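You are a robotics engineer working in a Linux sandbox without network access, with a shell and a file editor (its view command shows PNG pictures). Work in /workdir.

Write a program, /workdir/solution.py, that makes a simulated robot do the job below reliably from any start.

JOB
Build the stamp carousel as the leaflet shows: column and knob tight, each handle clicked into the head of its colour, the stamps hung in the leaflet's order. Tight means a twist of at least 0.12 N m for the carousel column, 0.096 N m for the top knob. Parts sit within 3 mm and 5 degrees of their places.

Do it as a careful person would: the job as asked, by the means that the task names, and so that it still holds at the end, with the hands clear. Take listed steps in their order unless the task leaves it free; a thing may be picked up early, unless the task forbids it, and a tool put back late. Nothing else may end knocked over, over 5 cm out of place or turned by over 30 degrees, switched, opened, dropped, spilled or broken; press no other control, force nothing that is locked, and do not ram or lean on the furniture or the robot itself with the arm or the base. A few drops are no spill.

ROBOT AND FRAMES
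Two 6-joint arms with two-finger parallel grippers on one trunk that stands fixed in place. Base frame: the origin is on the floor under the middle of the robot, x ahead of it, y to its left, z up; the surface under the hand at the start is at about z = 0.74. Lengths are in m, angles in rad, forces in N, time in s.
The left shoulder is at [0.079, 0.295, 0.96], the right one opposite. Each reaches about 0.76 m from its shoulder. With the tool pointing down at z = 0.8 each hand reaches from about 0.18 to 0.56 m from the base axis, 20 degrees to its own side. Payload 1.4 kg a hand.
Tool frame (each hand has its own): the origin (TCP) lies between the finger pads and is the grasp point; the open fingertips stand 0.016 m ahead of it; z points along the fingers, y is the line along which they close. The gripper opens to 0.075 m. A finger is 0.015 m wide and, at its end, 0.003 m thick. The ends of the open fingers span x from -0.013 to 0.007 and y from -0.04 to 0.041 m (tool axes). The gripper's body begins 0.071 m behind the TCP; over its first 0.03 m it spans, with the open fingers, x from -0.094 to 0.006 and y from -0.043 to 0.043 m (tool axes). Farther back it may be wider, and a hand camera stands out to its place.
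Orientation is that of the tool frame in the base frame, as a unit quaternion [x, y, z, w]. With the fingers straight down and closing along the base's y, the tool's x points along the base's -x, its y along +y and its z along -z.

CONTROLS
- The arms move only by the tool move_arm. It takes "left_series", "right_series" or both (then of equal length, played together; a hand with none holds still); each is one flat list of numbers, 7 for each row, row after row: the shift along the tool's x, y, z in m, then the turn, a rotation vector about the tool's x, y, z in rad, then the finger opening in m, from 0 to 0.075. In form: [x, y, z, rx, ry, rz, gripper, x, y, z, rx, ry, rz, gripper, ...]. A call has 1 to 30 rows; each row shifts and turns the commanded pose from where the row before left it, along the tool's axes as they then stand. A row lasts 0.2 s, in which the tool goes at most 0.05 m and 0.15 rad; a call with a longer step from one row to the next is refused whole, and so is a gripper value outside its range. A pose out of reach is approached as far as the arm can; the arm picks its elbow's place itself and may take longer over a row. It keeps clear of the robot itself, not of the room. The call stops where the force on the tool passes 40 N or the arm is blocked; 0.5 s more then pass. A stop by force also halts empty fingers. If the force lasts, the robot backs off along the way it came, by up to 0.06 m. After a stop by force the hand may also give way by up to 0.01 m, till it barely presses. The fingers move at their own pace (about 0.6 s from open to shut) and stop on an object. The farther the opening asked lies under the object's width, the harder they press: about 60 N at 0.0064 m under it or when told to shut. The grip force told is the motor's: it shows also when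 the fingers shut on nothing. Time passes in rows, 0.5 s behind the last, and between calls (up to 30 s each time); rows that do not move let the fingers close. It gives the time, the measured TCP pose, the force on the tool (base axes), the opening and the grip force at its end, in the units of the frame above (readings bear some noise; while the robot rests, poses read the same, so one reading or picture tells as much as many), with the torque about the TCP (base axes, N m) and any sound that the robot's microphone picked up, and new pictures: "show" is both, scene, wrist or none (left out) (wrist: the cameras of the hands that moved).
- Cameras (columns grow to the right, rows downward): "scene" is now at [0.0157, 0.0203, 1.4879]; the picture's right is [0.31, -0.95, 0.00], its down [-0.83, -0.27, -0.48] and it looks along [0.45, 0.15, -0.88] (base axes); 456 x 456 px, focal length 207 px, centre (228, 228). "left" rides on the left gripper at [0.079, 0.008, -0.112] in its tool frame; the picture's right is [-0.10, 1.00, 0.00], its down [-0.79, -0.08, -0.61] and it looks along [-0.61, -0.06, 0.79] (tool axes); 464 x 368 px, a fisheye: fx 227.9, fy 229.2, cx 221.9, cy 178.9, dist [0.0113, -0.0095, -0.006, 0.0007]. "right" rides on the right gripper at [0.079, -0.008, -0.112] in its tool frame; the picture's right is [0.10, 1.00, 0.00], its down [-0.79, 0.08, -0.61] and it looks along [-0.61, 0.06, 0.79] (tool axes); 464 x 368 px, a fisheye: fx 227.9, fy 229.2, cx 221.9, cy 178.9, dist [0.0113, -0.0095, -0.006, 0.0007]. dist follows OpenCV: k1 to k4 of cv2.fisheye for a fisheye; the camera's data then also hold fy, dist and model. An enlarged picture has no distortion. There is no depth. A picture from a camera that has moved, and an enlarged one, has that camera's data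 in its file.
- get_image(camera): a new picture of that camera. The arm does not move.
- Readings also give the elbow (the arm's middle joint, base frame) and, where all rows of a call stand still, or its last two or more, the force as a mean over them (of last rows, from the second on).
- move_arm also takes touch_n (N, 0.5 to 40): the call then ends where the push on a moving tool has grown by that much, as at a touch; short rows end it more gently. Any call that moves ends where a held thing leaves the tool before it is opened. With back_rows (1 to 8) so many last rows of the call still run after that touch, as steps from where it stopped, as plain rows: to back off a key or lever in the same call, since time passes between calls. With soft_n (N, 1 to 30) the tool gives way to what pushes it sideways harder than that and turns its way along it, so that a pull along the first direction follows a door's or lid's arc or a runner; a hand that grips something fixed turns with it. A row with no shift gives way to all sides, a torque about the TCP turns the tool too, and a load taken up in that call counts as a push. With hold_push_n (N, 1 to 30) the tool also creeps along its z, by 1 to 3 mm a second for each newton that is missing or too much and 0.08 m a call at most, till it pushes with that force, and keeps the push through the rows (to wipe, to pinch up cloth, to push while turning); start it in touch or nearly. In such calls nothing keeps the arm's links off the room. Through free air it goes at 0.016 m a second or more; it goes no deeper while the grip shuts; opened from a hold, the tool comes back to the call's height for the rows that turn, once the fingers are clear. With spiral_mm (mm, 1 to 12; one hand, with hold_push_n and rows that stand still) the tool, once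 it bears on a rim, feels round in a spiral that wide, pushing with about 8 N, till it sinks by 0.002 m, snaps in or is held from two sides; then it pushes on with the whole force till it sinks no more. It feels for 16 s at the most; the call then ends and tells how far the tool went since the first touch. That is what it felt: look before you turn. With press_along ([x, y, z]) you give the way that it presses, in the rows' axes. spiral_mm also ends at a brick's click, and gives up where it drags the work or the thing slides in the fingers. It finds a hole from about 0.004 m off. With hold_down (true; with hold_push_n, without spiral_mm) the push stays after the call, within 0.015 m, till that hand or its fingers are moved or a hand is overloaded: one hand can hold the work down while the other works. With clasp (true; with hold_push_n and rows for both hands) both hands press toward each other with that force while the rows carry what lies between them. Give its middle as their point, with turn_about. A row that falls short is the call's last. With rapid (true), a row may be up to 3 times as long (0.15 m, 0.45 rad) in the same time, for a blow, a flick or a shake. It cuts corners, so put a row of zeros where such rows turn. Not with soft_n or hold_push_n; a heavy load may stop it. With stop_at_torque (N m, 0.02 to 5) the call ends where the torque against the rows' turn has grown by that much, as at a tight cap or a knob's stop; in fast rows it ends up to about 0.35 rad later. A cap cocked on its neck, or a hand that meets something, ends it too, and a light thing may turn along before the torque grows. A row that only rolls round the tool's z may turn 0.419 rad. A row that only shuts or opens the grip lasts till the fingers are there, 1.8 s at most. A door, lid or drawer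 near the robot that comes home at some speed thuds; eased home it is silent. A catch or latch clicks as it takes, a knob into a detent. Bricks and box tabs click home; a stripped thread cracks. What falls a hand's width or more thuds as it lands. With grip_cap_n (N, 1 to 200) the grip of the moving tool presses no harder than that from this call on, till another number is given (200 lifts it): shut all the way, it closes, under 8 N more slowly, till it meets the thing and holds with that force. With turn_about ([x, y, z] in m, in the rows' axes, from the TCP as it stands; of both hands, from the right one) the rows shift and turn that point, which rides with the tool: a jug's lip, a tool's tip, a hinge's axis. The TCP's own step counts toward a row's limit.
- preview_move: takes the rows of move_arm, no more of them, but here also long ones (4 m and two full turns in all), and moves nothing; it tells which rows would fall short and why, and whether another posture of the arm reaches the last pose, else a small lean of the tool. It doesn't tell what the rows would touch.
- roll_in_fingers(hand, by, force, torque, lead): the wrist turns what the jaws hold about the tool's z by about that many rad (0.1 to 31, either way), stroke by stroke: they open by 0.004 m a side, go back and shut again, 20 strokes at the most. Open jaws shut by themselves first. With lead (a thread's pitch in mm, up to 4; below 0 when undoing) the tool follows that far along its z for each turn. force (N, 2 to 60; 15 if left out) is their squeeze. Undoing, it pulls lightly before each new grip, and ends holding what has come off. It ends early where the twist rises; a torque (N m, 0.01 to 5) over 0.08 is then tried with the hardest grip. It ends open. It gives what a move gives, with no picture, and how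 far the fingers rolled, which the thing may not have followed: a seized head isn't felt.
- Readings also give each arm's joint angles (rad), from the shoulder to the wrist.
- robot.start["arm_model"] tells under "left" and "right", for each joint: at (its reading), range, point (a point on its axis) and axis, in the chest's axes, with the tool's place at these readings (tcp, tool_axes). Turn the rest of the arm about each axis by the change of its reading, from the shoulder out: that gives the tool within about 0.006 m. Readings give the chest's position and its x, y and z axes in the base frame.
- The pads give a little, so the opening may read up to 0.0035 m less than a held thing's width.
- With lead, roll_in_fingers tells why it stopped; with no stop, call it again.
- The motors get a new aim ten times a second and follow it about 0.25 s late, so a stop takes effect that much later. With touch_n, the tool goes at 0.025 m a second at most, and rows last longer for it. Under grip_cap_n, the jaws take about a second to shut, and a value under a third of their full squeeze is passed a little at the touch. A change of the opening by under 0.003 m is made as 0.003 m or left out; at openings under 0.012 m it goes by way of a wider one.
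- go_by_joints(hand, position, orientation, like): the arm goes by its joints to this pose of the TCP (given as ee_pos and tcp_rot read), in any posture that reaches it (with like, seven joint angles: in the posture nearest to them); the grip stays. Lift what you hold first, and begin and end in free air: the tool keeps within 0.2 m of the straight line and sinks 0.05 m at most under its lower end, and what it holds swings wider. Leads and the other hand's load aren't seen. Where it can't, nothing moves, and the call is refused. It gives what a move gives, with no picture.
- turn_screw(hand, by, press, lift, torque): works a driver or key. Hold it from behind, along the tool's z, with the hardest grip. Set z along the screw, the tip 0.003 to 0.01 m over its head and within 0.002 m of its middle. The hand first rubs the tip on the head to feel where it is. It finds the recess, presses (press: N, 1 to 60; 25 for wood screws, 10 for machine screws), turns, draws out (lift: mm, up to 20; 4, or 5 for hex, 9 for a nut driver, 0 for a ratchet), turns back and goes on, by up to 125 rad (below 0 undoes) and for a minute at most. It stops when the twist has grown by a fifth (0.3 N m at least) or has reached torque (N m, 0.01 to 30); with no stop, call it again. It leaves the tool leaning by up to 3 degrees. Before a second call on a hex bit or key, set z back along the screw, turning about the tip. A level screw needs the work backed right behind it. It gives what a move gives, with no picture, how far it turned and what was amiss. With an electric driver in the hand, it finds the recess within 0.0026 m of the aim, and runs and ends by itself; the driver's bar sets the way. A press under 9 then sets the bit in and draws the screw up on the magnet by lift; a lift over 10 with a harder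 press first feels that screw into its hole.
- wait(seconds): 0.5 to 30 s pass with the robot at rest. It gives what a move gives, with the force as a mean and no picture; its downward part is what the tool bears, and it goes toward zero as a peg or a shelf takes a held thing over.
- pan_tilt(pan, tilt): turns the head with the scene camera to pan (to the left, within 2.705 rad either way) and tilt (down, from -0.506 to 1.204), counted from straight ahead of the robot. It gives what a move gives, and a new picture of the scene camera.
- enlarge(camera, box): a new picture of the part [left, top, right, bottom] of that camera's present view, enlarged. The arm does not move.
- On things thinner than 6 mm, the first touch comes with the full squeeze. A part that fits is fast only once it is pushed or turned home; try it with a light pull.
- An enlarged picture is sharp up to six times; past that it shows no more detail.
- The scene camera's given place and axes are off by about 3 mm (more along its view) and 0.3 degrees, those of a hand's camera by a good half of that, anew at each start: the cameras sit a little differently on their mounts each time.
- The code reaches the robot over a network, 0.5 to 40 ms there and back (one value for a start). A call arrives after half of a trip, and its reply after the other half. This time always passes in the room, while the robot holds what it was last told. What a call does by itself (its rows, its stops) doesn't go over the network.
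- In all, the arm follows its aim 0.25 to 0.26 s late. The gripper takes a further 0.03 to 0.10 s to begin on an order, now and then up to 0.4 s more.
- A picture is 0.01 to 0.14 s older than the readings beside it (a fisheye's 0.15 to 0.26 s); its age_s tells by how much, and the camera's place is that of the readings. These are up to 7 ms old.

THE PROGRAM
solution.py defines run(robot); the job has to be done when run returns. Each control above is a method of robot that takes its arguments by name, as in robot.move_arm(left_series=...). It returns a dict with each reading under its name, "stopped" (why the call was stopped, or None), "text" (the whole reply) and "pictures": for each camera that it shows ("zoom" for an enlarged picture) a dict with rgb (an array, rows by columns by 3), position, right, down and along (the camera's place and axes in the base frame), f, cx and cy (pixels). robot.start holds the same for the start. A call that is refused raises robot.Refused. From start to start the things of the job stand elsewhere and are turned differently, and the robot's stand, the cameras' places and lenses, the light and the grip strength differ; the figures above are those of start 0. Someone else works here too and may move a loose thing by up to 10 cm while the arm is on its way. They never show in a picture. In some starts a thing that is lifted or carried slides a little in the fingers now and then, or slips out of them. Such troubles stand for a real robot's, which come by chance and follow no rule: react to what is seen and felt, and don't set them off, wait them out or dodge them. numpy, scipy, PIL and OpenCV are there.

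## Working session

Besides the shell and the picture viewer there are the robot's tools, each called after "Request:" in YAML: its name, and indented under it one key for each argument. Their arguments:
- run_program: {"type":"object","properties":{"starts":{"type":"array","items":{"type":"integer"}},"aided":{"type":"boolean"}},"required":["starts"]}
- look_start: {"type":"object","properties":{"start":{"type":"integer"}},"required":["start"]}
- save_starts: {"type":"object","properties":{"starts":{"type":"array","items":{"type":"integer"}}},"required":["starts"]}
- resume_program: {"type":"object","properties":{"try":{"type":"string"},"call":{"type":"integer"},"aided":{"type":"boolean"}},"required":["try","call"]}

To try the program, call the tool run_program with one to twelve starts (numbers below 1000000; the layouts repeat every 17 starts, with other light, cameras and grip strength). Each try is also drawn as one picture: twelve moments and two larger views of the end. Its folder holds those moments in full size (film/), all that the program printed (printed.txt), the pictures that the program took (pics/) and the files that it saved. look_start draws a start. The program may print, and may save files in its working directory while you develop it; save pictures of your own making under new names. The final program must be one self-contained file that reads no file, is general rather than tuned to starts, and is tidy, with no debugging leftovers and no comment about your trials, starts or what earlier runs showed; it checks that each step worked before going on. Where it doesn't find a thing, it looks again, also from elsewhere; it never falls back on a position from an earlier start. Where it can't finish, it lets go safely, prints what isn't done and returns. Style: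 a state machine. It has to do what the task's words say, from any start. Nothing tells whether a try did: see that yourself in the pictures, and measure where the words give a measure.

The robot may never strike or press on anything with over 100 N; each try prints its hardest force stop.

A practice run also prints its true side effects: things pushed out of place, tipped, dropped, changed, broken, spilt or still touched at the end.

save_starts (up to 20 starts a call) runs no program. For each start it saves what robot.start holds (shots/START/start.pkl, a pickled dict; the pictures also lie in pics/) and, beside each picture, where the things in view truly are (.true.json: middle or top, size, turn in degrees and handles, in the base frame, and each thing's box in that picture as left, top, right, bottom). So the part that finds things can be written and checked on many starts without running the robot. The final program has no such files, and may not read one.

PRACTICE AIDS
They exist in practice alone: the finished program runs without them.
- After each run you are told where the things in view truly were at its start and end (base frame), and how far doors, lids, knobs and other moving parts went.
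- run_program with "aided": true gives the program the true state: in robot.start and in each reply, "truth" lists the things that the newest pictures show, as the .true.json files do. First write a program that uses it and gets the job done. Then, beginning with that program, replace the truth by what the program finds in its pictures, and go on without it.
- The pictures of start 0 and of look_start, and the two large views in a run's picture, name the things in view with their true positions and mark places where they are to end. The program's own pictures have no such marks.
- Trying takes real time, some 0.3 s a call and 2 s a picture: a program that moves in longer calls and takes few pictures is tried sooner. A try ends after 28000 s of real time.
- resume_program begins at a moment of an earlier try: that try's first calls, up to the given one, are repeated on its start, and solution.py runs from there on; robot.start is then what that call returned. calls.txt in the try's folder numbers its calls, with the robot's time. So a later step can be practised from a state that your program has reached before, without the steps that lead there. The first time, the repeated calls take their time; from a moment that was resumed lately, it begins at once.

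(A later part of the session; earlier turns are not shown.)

```bash
cd /workdir; ls; ls runs | tail -8; wc -l dev/src/*.py
```

```text
dev
mont.py
pics
runs
shots
solution.py
start0
tmp
043_start2
043_start3
044_start15
045_start0
046_start0
047_start10
047_start2
047_start7
   201 dev/src/10_geometry.py
   187 dev/src/15_shapes.py
   258 dev/src/20_vision.py
   181 dev/src/25_finding.py
   225 dev/src/30_arm.py
   268 dev/src/35_planning.py
   163 dev/src/40_eyes.py
   294 dev/src/45_hands.py
   344 dev/src/50_job.py
  2121 total
```

```bash
cd /workdir/dev; cat src/45_hands.py
```

```text
# ---------------------------------------------------------------- taking and putting

PARKED = {'left': np.array([0.55, -0.1, 1.75, 1.35, 0, 0]), 'right': np.array([-0.55, -0.1, 1.75, 1.35, 0, 0])}

# Tool poses to look from: x, y (for the left arm), z, heading, lean and sideways lean.
FIRST_LOOKS = ((0.36, 0.3, 0.9, 0, 0, 0), (0.36, 0.15, 0.87, 1.0, 0, 0.3), (0.4, 0.02, 0.9, -1.1, 0.1, -0.2),
               (0.33, 0.12, 0.88, -0.3, -0.25, 0.45), (0.42, 0.12, 0.89, 0, 0.75, 0), (0.38, 0.2, 0.86, -1.3, 0.4, 0))
SECOND_LOOKS = ((0.46, 0.4, 0.95, -1.4, 0, 0), (0.42, 0.12, 0.96, 0.3, 0, 0), (0.47, 0.2, 0.95, -1.2, 0, 0))

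# The force in N with which a part is borne; the foot is only lightened, to slide easily.
WEIGHTS = {COLUMN: 1.8, WHEEL: 1.2, FOOT: 8.0}


class Hands(Eyes):
    """The skills of which the job is made."""

    def __init__(self, robot):
        super().__init__(robot)
        self.heading, self.aloft, self.way_out = None, False, []

    def use(self, arm):
        """Make this the arm at work, and park the other."""
        for other in self.arms:
            if other is not arm and np.abs(other.a - PARKED[other.side]).max() > 0.15:
                known = self.room.ground is not None
                other.move(other.paced(self.room.route(other, PARKED[other.side], other.grip) if known else [PARKED[other.side]]))
        self.arm = arm

    def travel(self, tool, opening=None):
        arm = self.arm
        arm.cal.use(arm.cal.x)
        goal = arm.joints_for(tool, 0.0)
        if np.isnan(goal).any():
            raise Setback('a pose is out of reach of the %s arm' % arm.side)
        self.way_out = []
        if self.held:
            corners = self.room.route(arm, goal, arm.opening, [skin_balls(self.held.shape, self.hold)], [self.held])
            arm.move(arm.paced(corners, 0.022, 0.1), show='wrist')
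        else:
            arm.move(arm.paced(self.room.route(arm, goal, opening or arm.grip)), opening, show='wrist')

    def viewpoints(self, arm, looks):
        """Go to each of these poses that is free, in turn."""
        self.use(arm)
        s = 1 if arm.side == 'left' else -1
        for x, y, z, heading, lean, aside in looks:
            out = np.arctan2(s * y - SHOULDER[arm.side][1], x - SHOULDER[arm.side][0])
            tool = pose(rot(s * aside * bearing(out)) @ tool_axes(out + s * heading, lean), (x, s * y, z))
            if not np.isnan(arm.joints_for(tool)).any() and self.room.gap(tool[None], hand_balls(0.075))[0] > 0.025:
                self.travel(tool, 0.075)
                yield

    def calibrate(self, arm):
        for _ in self.viewpoints(arm, FIRST_LOOKS):
            self.look((40, 40, 20, 20, 12)[min(len(arm.cal.sightings), 4)])

    def survey(self):
        """Bring the whole room up to date with the head's camera."""
        self.use(None)
        plan = self.plan_view(View(self.robot.pan_tilt(pan=0.15, tilt=0.95)['pictures']['scene']))
        self.seek(plan, self.confirm(plan))

    def scout(self):
        """Look for the missing parts with the hands' cameras."""
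        for arm in self.arms:
            for _ in self.viewpoints(arm, SECOND_LOOKS):
                self.seek(self.plan_view(self.look()), self.room.missing())
                if not self.room.missing():
                    return

    def take(self, part, grasp, heading=None):
        """Close the fingers on a part, after a look at it from close by."""
        arm, planned = grasp.arm, part.T
        self.use(arm)
        if heading is None:
            heading = self.room.rate(grasp, part, planned).argmax()
        G, self.grasp = grasp.tool(HEADINGS[heading]), grasp
        self.travel(backed(planned @ G, grasp.back), grasp.opening)
        if self.sight(part, [self.look()]) < (0.4 if part.shape is COLUMN else 0.55):
            part.misses.append(planned)
            raise Setback('the %s is not where it was' % part.name)
        if apart(part.shape, part.T, planned) > 0.004 and self.room.rate(grasp, part, part.T)[heading] < -4:
            raise Setback('the %s lies otherwise than was thought' % part.name)
        tool, tips = part.T @ G, 0.012 * UP
        self.way_out = [backed(tool, grasp.back)]
        above = backed(tool, grasp.back - 0.025)
        arm.move(arm.line(above))
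        arm.settle(above, tips, 0.0008, 3)
        arm.move(arm.line(tool, step=0.004), least=1)
        arm.settle(tool, tips, 0.0008, 2)
        arm.set_grip(0.0, grip_cap_n=200)
        if abs(arm.opening + 0.0015 - grasp.width) > 0.003:
            if arm.opening < 0.002:
                part.misses.append(part.T)
                part.built = part.shape is FOOT
            raise Setback('the fingers did not close well on the %s' % part.name)
        self.held, self.heading, self.hold = part, heading, inv(arm.T) @ part.T
        at, axis = carry(self.hold, grasp.height * UP), self.hold[:3, 2]
        self.hold = moved(self.hold, np.r_[0, -at[1], 0, swing(axis, unit(axis * [1, 0, 1]))], at)
        part.misses = []

    def pick(self, part, grasp):
        if self.held is not part:
            self.take(part, grasp)
        arm = self.arm
        arm.weight, self.aloft = WEIGHTS.get(part.shape, 0.0), True
        arm.move(arm.line(shifted(arm.T, RISE), step=0.005), least=1)
        self.way_out = []

    def release(self, T=None):
        """Let go of the held part, which is then at T, and draw the hand back."""
        arm, part = self.arm, self.held
        arm.weight = 0.0
        arm.follow([arm.a], dwell=1)
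        part.T = arm.T @ self.hold if T is None else T
        self.held, self.aloft, self.way_out = None, False, [backed(arm.T, self.grasp.back)]
        arm.set_grip(self.grasp.opening, grip_cap_n=200)
        arm.move(arm.line(self.way_out[0], partly=True), least=1, show='wrist')
        self.way_out = []

    def spun(self, goal, way=RISE):
        """The goal for the held part, turned about its own axis as suits the arm best."""
        merit = self.room.rate(self.grasp, self.held, goal, way)
        if merit.max() == -np.inf:
            raise Setback('the %s cannot be put there' % self.held.name)
        return goal @ pose(rot(UP * (HEADINGS[merit.argmax()] - HEADINGS[self.heading])))

    def carry_to(self, T):
        """Bring the held part to the pose T and look at it there."""
        self.travel(T @ inv(self.hold))
        self.way_out = [self.arm.T]
        return self.look()

    def has_slid(self):
        """Whether the part sits in the fingers too far from how it was taken for a fine fit."""
        return apart(self.held.shape, self.hold, inv(self.grasp.tool(HEADINGS[self.heading]))) > 0.012

    def put(self, goal, checked=True):
        """Set the held part down on the table."""
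        part, arm, goal = self.held, self.arm, self.spun(goal)
        view = self.carry_to(shifted(goal, RISE))
        try:
            self.check_hold([view])
        except Setback:
            if checked:
                raise
        if self.has_slid():
            goal = shifted(part.T, (TABLE - part.shape.lowest(part.T)) * UP)
        arm.follow(arm.line(shifted(goal, -0.001 * UP) @ inv(self.hold), step=0.004))
        self.release(shifted(goal, flat(carry(arm.T @ self.hold, part.shape.bulb) - carry(goal, part.shape.bulb))))
        if self.sight(part, [self.look()]) < (0.4 if part.shape is COLUMN else 0.55):
            part.T = None
            raise Setback('the %s did not stay where it was put' % part.name)

    def drag(self, part, grasp, heading, site):
        """Slide a heavy part over the table."""
        self.take(part, grasp, heading)
        arm, start, way = self.arm, self.arm.T, flat(site - part.place)
        arm.weight = WEIGHTS[part.shape]
        arm.follow([arm.a])
        for share in np.linspace(0, 1, int(norm(way) / 0.03) + 2)[1:]:
            arm.move(arm.line(shifted(start, share * way + 0.001 * UP), step=0.004), least=1, force=2 * unit(way))
        self.release(pose(p=flat(carry(arm.T @ self.hold, self.grasp.height * UP)) + TABLE * UP))
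        self.sight(part, [self.look()])

    def height_on(self, base):
        return carry(inv(base.T) @ self.arm.T, self.hold[:3, 3])[2]

    def lower(self, base, height, force=0.0):
        """Move the held part along the axis of another to a height on it, and tell how far over that it stays."""
        arm, now = self.arm, self.arm.T @ self.hold
        goal = turned(now, swing(now[:3, 2], base.T[:3, 2]), now[:3, 3])
        goal[:3, 3] = carry(base.T, height * UP)
        arm.follow(arm.line(goal @ inv(self.hold), self.hold[:3, 3], 0.0025), force=-force * UP)
        return self.height_on(base) - height

    def aim_at(self, base, height):
        """Correct the held part and the part under it by a close-up of where they will meet."""
        part, view, box = self.held, self.look(), 0.022 * SQUARE
        views = [view, self.enlarged(view, np.vstack([part.place + box, carry(base.T, (height - 0.02) * UP) + box]))]
        self.check_hold(views)
        if self.has_slid():
            raise Setback('the %s has slid in the fingers' % part.name)
        if not base.built and self.sight(base, views) < 0.5:
            base.misses.append(base.T)
            raise Setback('the %s is not where it was' % base.name)

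    def enter(self, base, clear, mouth, depth=0.004):
        """Bring the held part over another, which it clears and then meets at these heights, and find the way into or onto it."""
        arm = self.arm
        self.travel(self.spun(base.T @ pose(p=mouth * UP), (clear - mouth) * UP) @ pose(p=(clear - mouth) * UP) @ inv(self.hold))
        self.way_out = [arm.T]
        for attempt in range(8):
            if attempt % 2 == 0:
                if attempt:
                    self.lower(base, mouth + 0.005)
                self.aim_at(base, clear)
            self.lower(base, mouth + 0.005)
            aside = 0.001 * bearing(2.4 * attempt) * (attempt > 2)
            there = arm.take_aim(self.hold[:3, 3], carry(base.T, (mouth - 0.001) * UP) + aside)
            arm.follow(np.linspace(arm.a, there, 4)[1:])
            if self.lower(base, mouth - depth, 1.0) < depth / 2:
                self.aloft = False
                return
        raise Setback('the %s does not go onto the %s' % (self.held.name, base.name))

    def twist(self, base, to, pitch=0.0, force=0.0):
        """Turn the hand about the axis of a part till the wrist is at an angle; gives the torque that it met."""
        arm, now = self.arm, self.arm.T @ self.hold
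        by = arm.cal.x[Calibration.OFFSET][5] + to - arm.a[5]
        turns = np.linspace(0, by, int(abs(by) / 0.13) + 2)[1:, None]
        start = turned(now, swing(now[:3, 2], UP), now[:3, 3])
        poses = pose(rot(turns * UP) @ start[:3, :3], flat(base.place) + (now[2, 3] + pitch * turns / (2 * np.pi)) * UP)
        path = arm.joints_for(poses @ inv(self.hold), 0.0)
        if np.isnan(path).any():
            raise Setback('the hand cannot turn round the %s' % base.name)
        return np.sign(by) * arm.follow(path, force=-force * UP)[0][5] * STIFFNESS[5] / 1.15

    def screw(self, base, seat, pitch, turns, squeeze, torque):
        """Turn the held part clockwise, stroke by stroke, till it withstands a torque at three more angles of the wrist.

        The fingers squeeze only so hard that they slip before anything is strained."""
        arm, proofs, strokes = self.arm, 0, int(1.7 * turns) + 2
        for stroke in range(strokes + 16):
            start, *stops = ((1.85, 0.9, 0.0, -0.9, -1.85), (-1.0, -1.3), (0.2, -0.1), (1.4, 1.1))[proofs]
            height, arm.weight = max(self.height_on(base), seat), 0.0
            arm.set_grip(self.grasp.opening + 0.002, grip_cap_n=200)
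            self.twist(base, start)
            self.lower(base, height)
            arm.set_grip(0.0, grip_cap_n=min(squeeze * 1.2 ** max(stroke - strokes - proofs, 0), 200))
            if arm.opening < self.grasp.width - 0.005:
                raise Setback('the %s is no longer between the fingers' % self.held.name)
            self.hold = inv(arm.T) @ shifted(arm.T @ self.hold, (height - self.height_on(base)) * UP)
            proofs = proofs + 1 if any(self.twist(base, stop, pitch, 2.0) > torque for stop in stops) else 0
            if proofs == 4:
                return
        raise Setback('the %s does not get tight' % self.held.name)

    def hang(self, wheel, slot):
        """Slide the held stamp's neck into a slot of the wheel."""
        arm, stamp = self.arm, self.held
        spin = inv(hanging(wheel, slot)) @ self.spun(hanging(wheel, slot), way_off(wheel, slot))

        def tool_at(out, up):
            return hanging(wheel, slot, out, up) @ spin @ inv(self.hold)

        self.travel(tool_at(0.1, 0.011))
        self.way_out = [arm.T]
        self.look()
        for _ in range(4):
            arm.move(arm.line(tool_at(0.089, 0.011)), show='wrist')
            view = self.look()
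            self.sight(wheel, [view])
            self.check_hold([view, self.enlarged(view, stamp.place - 0.03 * UP + 0.03 * SQUARE)])
            if self.has_slid():
                raise Setback('the %s has slid in the fingers' % stamp.name)
            neck = carry(self.hold, 0.04 * UP)
            arm.move(arm.line(tool_at(0.084, 0.011), step=0.003), least=1)
            arm.settle(tool_at(0.084, 0.011), neck, 0.001, 2)
            arm.follow(arm.line(tool_at(HANG, 0.008), step=0.002))
            if carry(inv(hanging(wheel, slot)) @ arm.T, neck)[0] < 0.006:
                self.way_out.insert(0, arm.T)
                return
        raise Setback('the %s does not go into its slot' % stamp.name)

    def seat(self, wheel, slot):
        """Lower the ball of the held stamp, whose neck is in a slot, onto its place on the wheel."""
        arm, stamp, neck = self.arm, self.held, carry(self.hold, 0.04 * UP)
        rest = seated(arm.T @ self.hold, hanging(wheel, slot), 0.0)
        over = shifted(rest, 0.005 * UP) @ inv(self.hold)
        arm.follow(arm.line(over, step=0.002))
        arm.settle(over, neck, 0.0007, 3)
        arm.follow(arm.line(shifted(over, -0.006 * UP), step=0.002))
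        stamp.built = True
        self.release(shifted(rest, flat(carry(arm.T, neck) - carry(rest, 0.04 * UP))))

    def get_clear(self, allowed):
        """After a setback: back out of whatever the hand was doing, and set down what it still holds."""
        arm, part = self.arm, self.held
        if part and self.aloft and arm.opening < 0.002:
            self.release()
            part.T = None
        elif part and not self.aloft:
            self.release()
        elif not part and self.way_out:
            arm.set_grip(self.grasp.opening)
        while self.way_out:
            arm.follow(arm.line(self.way_out.pop(0), partly=True))
        if self.held:
            places = [(merit - 2 * (k > 0), T) for k, tilt in enumerate(part.shape.tilts)
                      for merit, T in self.room.places(part, tilt, lambda: self.room.rate(self.grasp, part, part.T.copy()).max(), allowed)]
            if not places:
                raise Setback('no place to set the %s down' % part.name)
            self.put(best_first(places)[0][1], checked=False)
```

```bash
cd /workdir/dev; cat src/50_job.py
```

```text
# ---------------------------------------------------------------- the job

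State = Enum('State', 'LOOK CALIBRATE CHOOSE CLEAR_SITE SLIDE_FOOT MOUNT TIGHTEN JOIN PRESS HANG RECOVER END')

# For the parts of the stand, in the leaflet's order: what each goes onto, the heights on that at which it is clear,
# meets it and is home, and the leans with which it may be held.
MOUNTS = {'column': ('foot', 0.042, 0.0343, 0.022, [0]), 'wheel': ('column', 0.149, 0.13, 0.095, range(-30, 41, 10)),
          'collar': ('column', 0.149, 0.13, 0.119, range(-20, 41, 10)), 'knob': ('column', 0.15, 0.142, 0.13, [0])}

# For the threaded parts: pitch, turns, and the squeeze at which the fingers slip a good way over the torque asked for.
THREADS = {'column': (0.00125, 4, 50), 'knob': (0.001, 6, 16)}
PROOF_TORQUE = 0.18

# The heights on a head at which a handle is clear of it, meets it and is home.
PEG_CLEAR, PEG_MEETS, PEG_HOME = 0.031, 0.0237, 0.0137
JOIN_LEANS, HANG_LEANS = np.radians([50, 52.5, 55, 57.5, 60]), np.radians(range(-40, 51, 10))
PRESS_LEANS, PRESS_FORCES = np.radians(range(-30, 41, 10)), (8, 14, 19, 24, 28, 32)


class Job(Hands):
    """The state machine. Each state does one step, checks it and gives the next state; a setback leads to RECOVER."""

    MOST_STEPS, MOST_SETBACKS = 400, 7

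    def __init__(self, robot):
        super().__init__(robot)
        self.state, self.left, self.part, self.colour = State.LOOK, self.arms[0], None, None
        self.site, self.tight, self.first_slot = None, set(), None
        self.moves, self.reseats, self.setbacks = Counter(), Counter(), Counter()

    def run(self):
        for _ in range(self.MOST_STEPS):
            if self.state is not State.END:
                self.state = self.step()
        self.let_go()
        print('Not done: ' + ', '.join(self.undone()) if self.undone() else 'The stamp carousel is built.')

    def step(self):
        try:
            return getattr(self, 'on_' + self.state.name.lower())()
        except (Setback, self.robot.Refused) as trouble:
            print('Setback:', trouble)
            self.setbacks[self.undone()[0] if self.undone() else None] += 1
            return State.RECOVER if max(self.setbacks.values()) < self.MOST_SETBACKS + 4 else State.END

    def undone(self):
        """The names of the parts that are not in their places yet, in the leaflet's order."""
        names = [*MOUNTS, *(colour + ' stamp' for colour in ORDER)]
        return [name for name in names if name not in self.room.parts or not self.room[name].built
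                or name in THREADS and name not in self.tight or self.ill_seated(self.room[name])]

    def ill_seated(self, part):
        if part.shape is not STAMP or self.reseats[part] > 1:
            return False
        return apart(STAMP, part.T, hanging(self.room['wheel'], self.first_slot + ORDER.index(part.colour))) > 0.0023

    def let_go(self):
        """Leave the hands empty and clear of the work, as far as that can be."""
        with suppress(Setback, self.robot.Refused):
            if self.held:
                T = self.arm.T @ self.hold
                room = self.room.gap(shifted(T, -np.arange(0, 0.3, 0.003)[:, None] * UP), skin_balls(self.held.shape), [self.held])
                self.arm.follow(self.arm.line(shifted(self.arm.T, -0.003 * np.argmax(room < 0.001) * UP), partly=True))
                self.release()
            self.use(None)

    # choosing places

    def site_costs(self, P):
        """How much trouble it is to build at each point."""
        room, foot = self.room, self.room['foot'].place
        out = flat(P - SHOULDER['left'])
        cost = 4 * norm(flat(P - foot)) + 8 * np.maximum(0.26 - P[:, 1], 0) + 40 * np.maximum(np.abs(norm(out) - 0.335) - 0.035, 0)
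        for part in room.loose():
            if part.shape is not WHEEL:
                way = np.min([norm(flat(P + t * (foot - P) - end)) for t in np.linspace(0, 1, 9) for end in carry(part.T, part.shape.ends)], 0)
                near = np.minimum(norm(flat(P - part.place)), norm(flat(P + 0.06 * unit(out) - part.place)))
                cost += np.maximum(way < 0.08, (part.shape is not COLUMN) * np.clip((0.16 - near) / 0.04, 0, 1))
        heavy = [room['wheel'].item, room['block'].item]
        on_way = np.min([room.space(flat(P + t * (foot - P)), heavy, [0.002]) for t in np.linspace(0, 1, 9)], 0)
        lacks = [min(0.066, room.space(flat(foot), heavy, [0.002]) - 0.001) - on_way,
                 0.13 - room.space(P, [room['leaflet'].item, *room.fences]),
                 min(0.06, room.inland(foot)) - room.inland(P), norm(out) - 0.41]
        return cost + sum((lack > 0) * (5 + 300 * lack) for lack in lacks)

    def ghost(self):
        return CAROUSEL, pose(p=self.site + TABLE * UP)

    def allowed(self, P, clear=0.14):
        """Whether parts may be put at these points: off the foot's way, and neither under nor behind the carousel."""
        if self.site is None:
            return np.ones(len(P), bool)
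        return ((beside(P, self.room['foot'].place, self.site) > 0.1) & (norm(P - self.site) > clear)
                & ((beside(P, self.site, 1.25 * self.site) > 0.1) | (clear < 0.14)))

    def in_the_way(self):
        """The loose parts that lie on the foot's way, or that could hardly be taken once the carousel stands."""
        room, found = self.room, []
        sliding = norm(flat(room['foot'].place - self.site)) > 0.012
        for part in room.loose():
            distance = norm(flat(part.place - self.site))
            if part.shape is WHEEL or distance > 0.3 and not sliding:
                continue
            if sliding and beside(carry(part.T, part.shape.skin), room['foot'].place, self.site).min() < 0.067:
                found.append(part)
            elif part.shape is not COLUMN and distance < 0.25 and self.moves[part] < 2:
                with room.fenced(self.ghost()):
                    grasps = room.grasps(self.arms, part, part.T, LEANS[::2])
                if distance < 0.11 or not grasps or grasps[0][0] < -1.6:
                    found.append(part)
        return found

    def plan_shift(self, part, picks, places, least=-np.inf):
        """The best pair of a rated grasp and a rated place for a part, after its merit."""
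        best = least, None, None
        for value, T in places if picks else ():
            if value + (picks[0][0] - 0.4) / 2 > best[0]:
                merit, grasp = self.room.match(picks, part, T, 2 * (best[0] - value))
                if grasp:
                    best = value + merit / 2, grasp, T
        return best

    def shift(self, part, grasp, T):
        self.moves[part] += 1
        self.pick(part, grasp)
        self.put(T)

    def improve(self, part, worth, least):
        """Move a part to, or toward, a place where its worth is more than least; tells whether it did."""
        room, tilt = self.room, part.shape.tilts[0]
        picks = room.grasps(self.arms, part, part.T)
        places = room.places(part, tilt, worth, lambda P: self.allowed(P, 0.1 if part.shape is COLUMN else 0.14))
        best = self.plan_shift(part, picks, places, least)
        if best[0] < -4.5 and places and places[0][0] > best[0] + 2:
            puts = best_first([entry for _, T in places[:3] for entry in room.grasps(self.arms, part, T)])
            for tilt in {0.0, part.shape.tilts[-1]} & set(part.shape.tilts):
                rest = part.shape.resting(tilt, 0)
                usable = best_first(sorted(puts, key=lambda entry: -entry[0] - entry[1].ease(rest))[:12])
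                stops = room.places(part, tilt, lambda: room.match(usable, part, part.T)[0] / 2 + places[0][0] - 1, self.allowed)
                best = max(best, self.plan_shift(part, picks, stops, best[0]), key=lambda entry: entry[0])
        if best[1]:
            self.shift(part, *best[1:])
        return bool(best[1])

    def ready(self, part, puts):
        """The best of these rated grasps with which to take a part; None if it was moved to a better place instead."""
        if not puts:
            raise Setback('no way to put the %s in its place' % part.name)
        merit, grasp = self.room.match(puts, part, part.T)
        least = merit + 0.3 + self.moves[part] / 2
        if least < puts[0][0] - 1.0 and self.improve(part, lambda: self.room.match(puts[:8], part, part.T)[0], least):
            return None
        if grasp is None:
            raise Setback('no way to take the %s' % part.name)
        return grasp

    def hangs(self, colour):
        """The slot for a stamp, and the rated grasps with which it can be hung there."""
        wheel, stamp = self.room['wheel'], self.room.parts.get(colour + ' stamp') or Part(colour, STAMP, colour)
        if self.first_slot is None:
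            out = flat(wheel.place - SHOULDER['left']) @ wheel.T[:3, :3]
            self.first_slot = round(np.arctan2(out[1], out[0]) * 3 / np.pi)
        slot = self.first_slot + ORDER.index(colour)
        return slot, self.room.grasps(self.arms, stamp, hanging(wheel, slot), HANG_LEANS, way_off(wheel, slot))

    def joins(self, head, handle):
        return self.room.grasps(self.arms, handle, head.T @ pose(p=PEG_HOME * UP), JOIN_LEANS)

    # the states

    def on_look(self):
        self.survey()
        if self.room.ground is None:
            if sum(part.T is None for part in self.room.parts.values()) > 4:
                raise Setback('too little of the kit is to be seen')
            self.room.stake_out()
        if not all(arm.cal.sightings for arm in self.arms):
            return State.CALIBRATE
        if self.room.missing():
            self.scout()
        return State.CHOOSE

    def on_calibrate(self):
        for arm in self.arms[::-1]:
            if not arm.cal.sightings:
                self.calibrate(arm)
            if not arm.cal.sightings:
                raise Setback('the %s hand cannot tell where it is' % arm.side)
        return State.LOOK if self.room.missing() else State.CHOOSE

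    def on_choose(self):
        room, undone = self.room, self.undone()
        if not undone or self.setbacks[undone[0]] >= self.MOST_SETBACKS:
            return State.END
        name, self.colour = undone[0], undone[0].split()[0]
        needed = [part for part in room.missing() if part.name.startswith(self.colour) or part.shape in (FOOT, WHEEL, BLOCK, LEAFLET)]
        if needed:
            raise Setback('the %s is nowhere to be seen' % needed[0].name)
        if name == 'column' and not room[name].built:
            if self.site is None:
                P = np.vstack([flat(room['foot'].place), room.grid()])
                self.site = P[np.argmin(self.site_costs(P) + 0.3 * (np.arange(len(P)) > 0))]
            if self.in_the_way():
                return State.CLEAR_SITE
            if norm(flat(room['foot'].place - self.site)) > 0.012:
                return State.SLIDE_FOOT
        if name in room.parts:
            self.part = room[name]
            return State.HANG if name not in MOUNTS else State.TIGHTEN if self.part.built else State.MOUNT
        head, handle = room[self.colour + ' head'], room[self.colour + ' handle']
        return State.PRESS if apart(HANDLE, handle.T, head.T @ pose(p=PEG_HOME * UP)) < 0.009 else State.JOIN

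    def on_clear_site(self):
        room, best = self.room, (-np.inf, None)
        for part in sorted(self.in_the_way(), key=lambda part: (part.shape is COLUMN, self.moves[part])):
            picks = room.grasps(self.arms, part, part.T)
            leans = JOIN_LEANS[::2] if part.shape is HANDLE else [0.0]
            later = [(0.0, Grasp(arm, part.shape, 0, lean)) for arm in self.arms[:1 + (part.shape in (HEAD, HANDLE))] for lean in leans]
            plain = [(-1.0, Grasp(arm, part.shape, 0, lean + (part.shape is HANDLE) * np.pi / 2)) for arm in self.arms for lean in (0, 0.5, -0.5)]
            with room.fenced(self.ghost()):
                places = room.places(part, part.shape.tilts[0], lambda: room.match(later + plain, part, part.T)[0], self.allowed)
            best = max(best, (*self.plan_shift(part, picks, places), part), key=lambda entry: entry[0])
            if best[0] > -2.5:
                break
        if best[1]:
            self.shift(best[3], *best[1:3])
        elif not self.improve(part, lambda: room.match(later, part, part.T)[0], -np.inf):
            raise Setback('no way to clear a place for the carousel')
        return State.LOOK

    def on_slide_foot(self):
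        room, foot = self.room, self.room['foot']
        stops = [shifted(foot.T, t * flat(self.site - foot.place)) for t in (0, 0.5, 1)]
        grasps = [Grasp(self.left, FOOT, 0, lean) for lean in np.radians(range(-20, 56, 5))]
        merits = np.array([np.min([room.rate(grasp, foot, T) for T in stops], 0) for grasp in grasps])
        if merits.max() == -np.inf:
            raise Setback('no way to slide the foot')
        k, heading = np.unravel_index(merits.argmax(), merits.shape)
        self.drag(foot, grasps[k], heading, self.site)
        return State.LOOK

    def on_mount(self):
        room, part = self.room, self.part
        base, clear, mouth, seat, leans = MOUNTS[part.name]
        base = room[base]
        grasp = self.ready(part, room.grasps([self.left], part, base.T @ pose(p=seat * UP), np.radians(leans), (clear - seat) * UP))
        if grasp is None:
            return State.LOOK
        self.pick(part, grasp)
        self.enter(base, clear, mouth)
        part.built = True
        if part.name in THREADS:
            self.lower(base, mouth - 0.008, 3.0)
            return State.TIGHTEN
        home = any(self.lower(base, seat - 0.001, force) < 0.0035 for force in (1, 3, 5, 8))
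        self.release(seated(self.arm.T @ self.hold, base.T, seat))
        if self.sight(part, [self.look()]) < 0.5 and not home:
            raise Setback('the %s is not home' % part.name)
        return State.LOOK

    def on_tighten(self):
        part, (base, _, _, seat, _) = self.part, MOUNTS[self.part.name]
        base = self.room[base]
        if self.held is not part:
            self.take(part, Grasp(self.left, part.shape, 0, 0.0))
        self.screw(base, seat, *THREADS[part.name], PROOF_TORQUE)
        self.tight.add(part.name)
        self.release(seated(self.arm.T @ self.hold, base.T, seat))
        return State.LOOK

    def on_join(self):
        room = self.room
        head, handle = room[self.colour + ' head'], room[self.colour + ' handle']
        hangs, stamp = self.hangs(self.colour)[1][:6], Part('', STAMP, self.colour)
        picks = {(grasp.arm, grasp.grip, grasp.lean): merit for merit, grasp in room.grasps(self.arms, handle, handle.T, JOIN_LEANS)}

        def worth():
            joins = [merit + max(picks.get((grasp.arm, grasp.grip, grasp.lean), -2.2), -2.2) for merit, grasp in self.joins(head, handle)]
            return max(joins, default=-np.inf) + max(room.match(hangs, stamp, head.T)[0] - hangs[0][0], -2.6)

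        if not hangs:
            raise Setback('no way to hang the %s stamp' % self.colour)
        least = worth() + 0.5 + self.moves[head] / 2 if slant(head.T) < 0.2 and head.T[2, 3] < TABLE + 0.003 else -np.inf
        if least < -3.5 and self.improve(head, worth, least):
            return State.LOOK
        grasp = self.ready(handle, self.joins(head, handle))
        if grasp is None:
            return State.LOOK
        self.pick(handle, grasp)
        for arm in self.arms:
            arm.clicked = False
        self.enter(head, PEG_CLEAR, PEG_MEETS)
        self.lower(head, PEG_HOME + 0.001, 1.0)
        self.release(head.T @ pose(p=(PEG_HOME + 0.0015) * UP))
        return State.LOOK

    def on_press(self):
        room = self.room
        head, handle = room[self.colour + ' head'], room[self.colour + ' handle']
        puts = self.hangs(self.colour)[1]
        steep = [(merit, grasp) for merit, grasp in puts if grasp.grip == 0 and abs(grasp.lean) < 0.4]
        onward = room.match(steep, Part('', STAMP, self.colour), head.T, puts[0][0] - 0.9)[1] if steep else None
        grasps = room.grasps(self.arms, handle, handle.T, PRESS_LEANS)
        if not (onward or grasps):
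            raise Setback('no way to press the %s home' % handle.name)
        self.take(handle, Grasp(onward.arm, HANDLE, 0, onward.lean) if onward else grasps[0][1])
        for force in PRESS_FORCES:
            if not any(arm.clicked for arm in self.arms):
                self.lower(head, PEG_HOME, force)
        if not any(arm.clicked for arm in self.arms) and self.setbacks[self.colour + ' stamp'] < 3:
            raise Setback('the %s did not click' % handle.name)
        self.part = self.held = room.join(self.colour)
        self.hold = self.hold @ pose(p=-PEG_HOME * UP)
        if onward:
            self.grasp = onward
            return State.HANG
        self.release(head.T)
        return State.LOOK

    def on_hang(self):
        stamp, wheel = self.part, self.room['wheel']
        slot, puts = self.hangs(self.colour)
        if stamp.built and puts:
            self.reseats[stamp] += 1
            self.take(stamp, puts[0][1])
        else:
            grasp = self.grasp if self.held is stamp else self.ready(stamp, puts)
            if grasp is None:
                return State.LOOK
            self.pick(stamp, grasp)
            self.hang(wheel, slot)
        self.seat(wheel, slot)
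        return State.LOOK

    def on_recover(self):
        if self.arm:
            self.get_clear(self.allowed)
        if not self.room['column'].built:
            self.site = None
        return State.LOOK


def run(robot):
    Job(robot).run()
```

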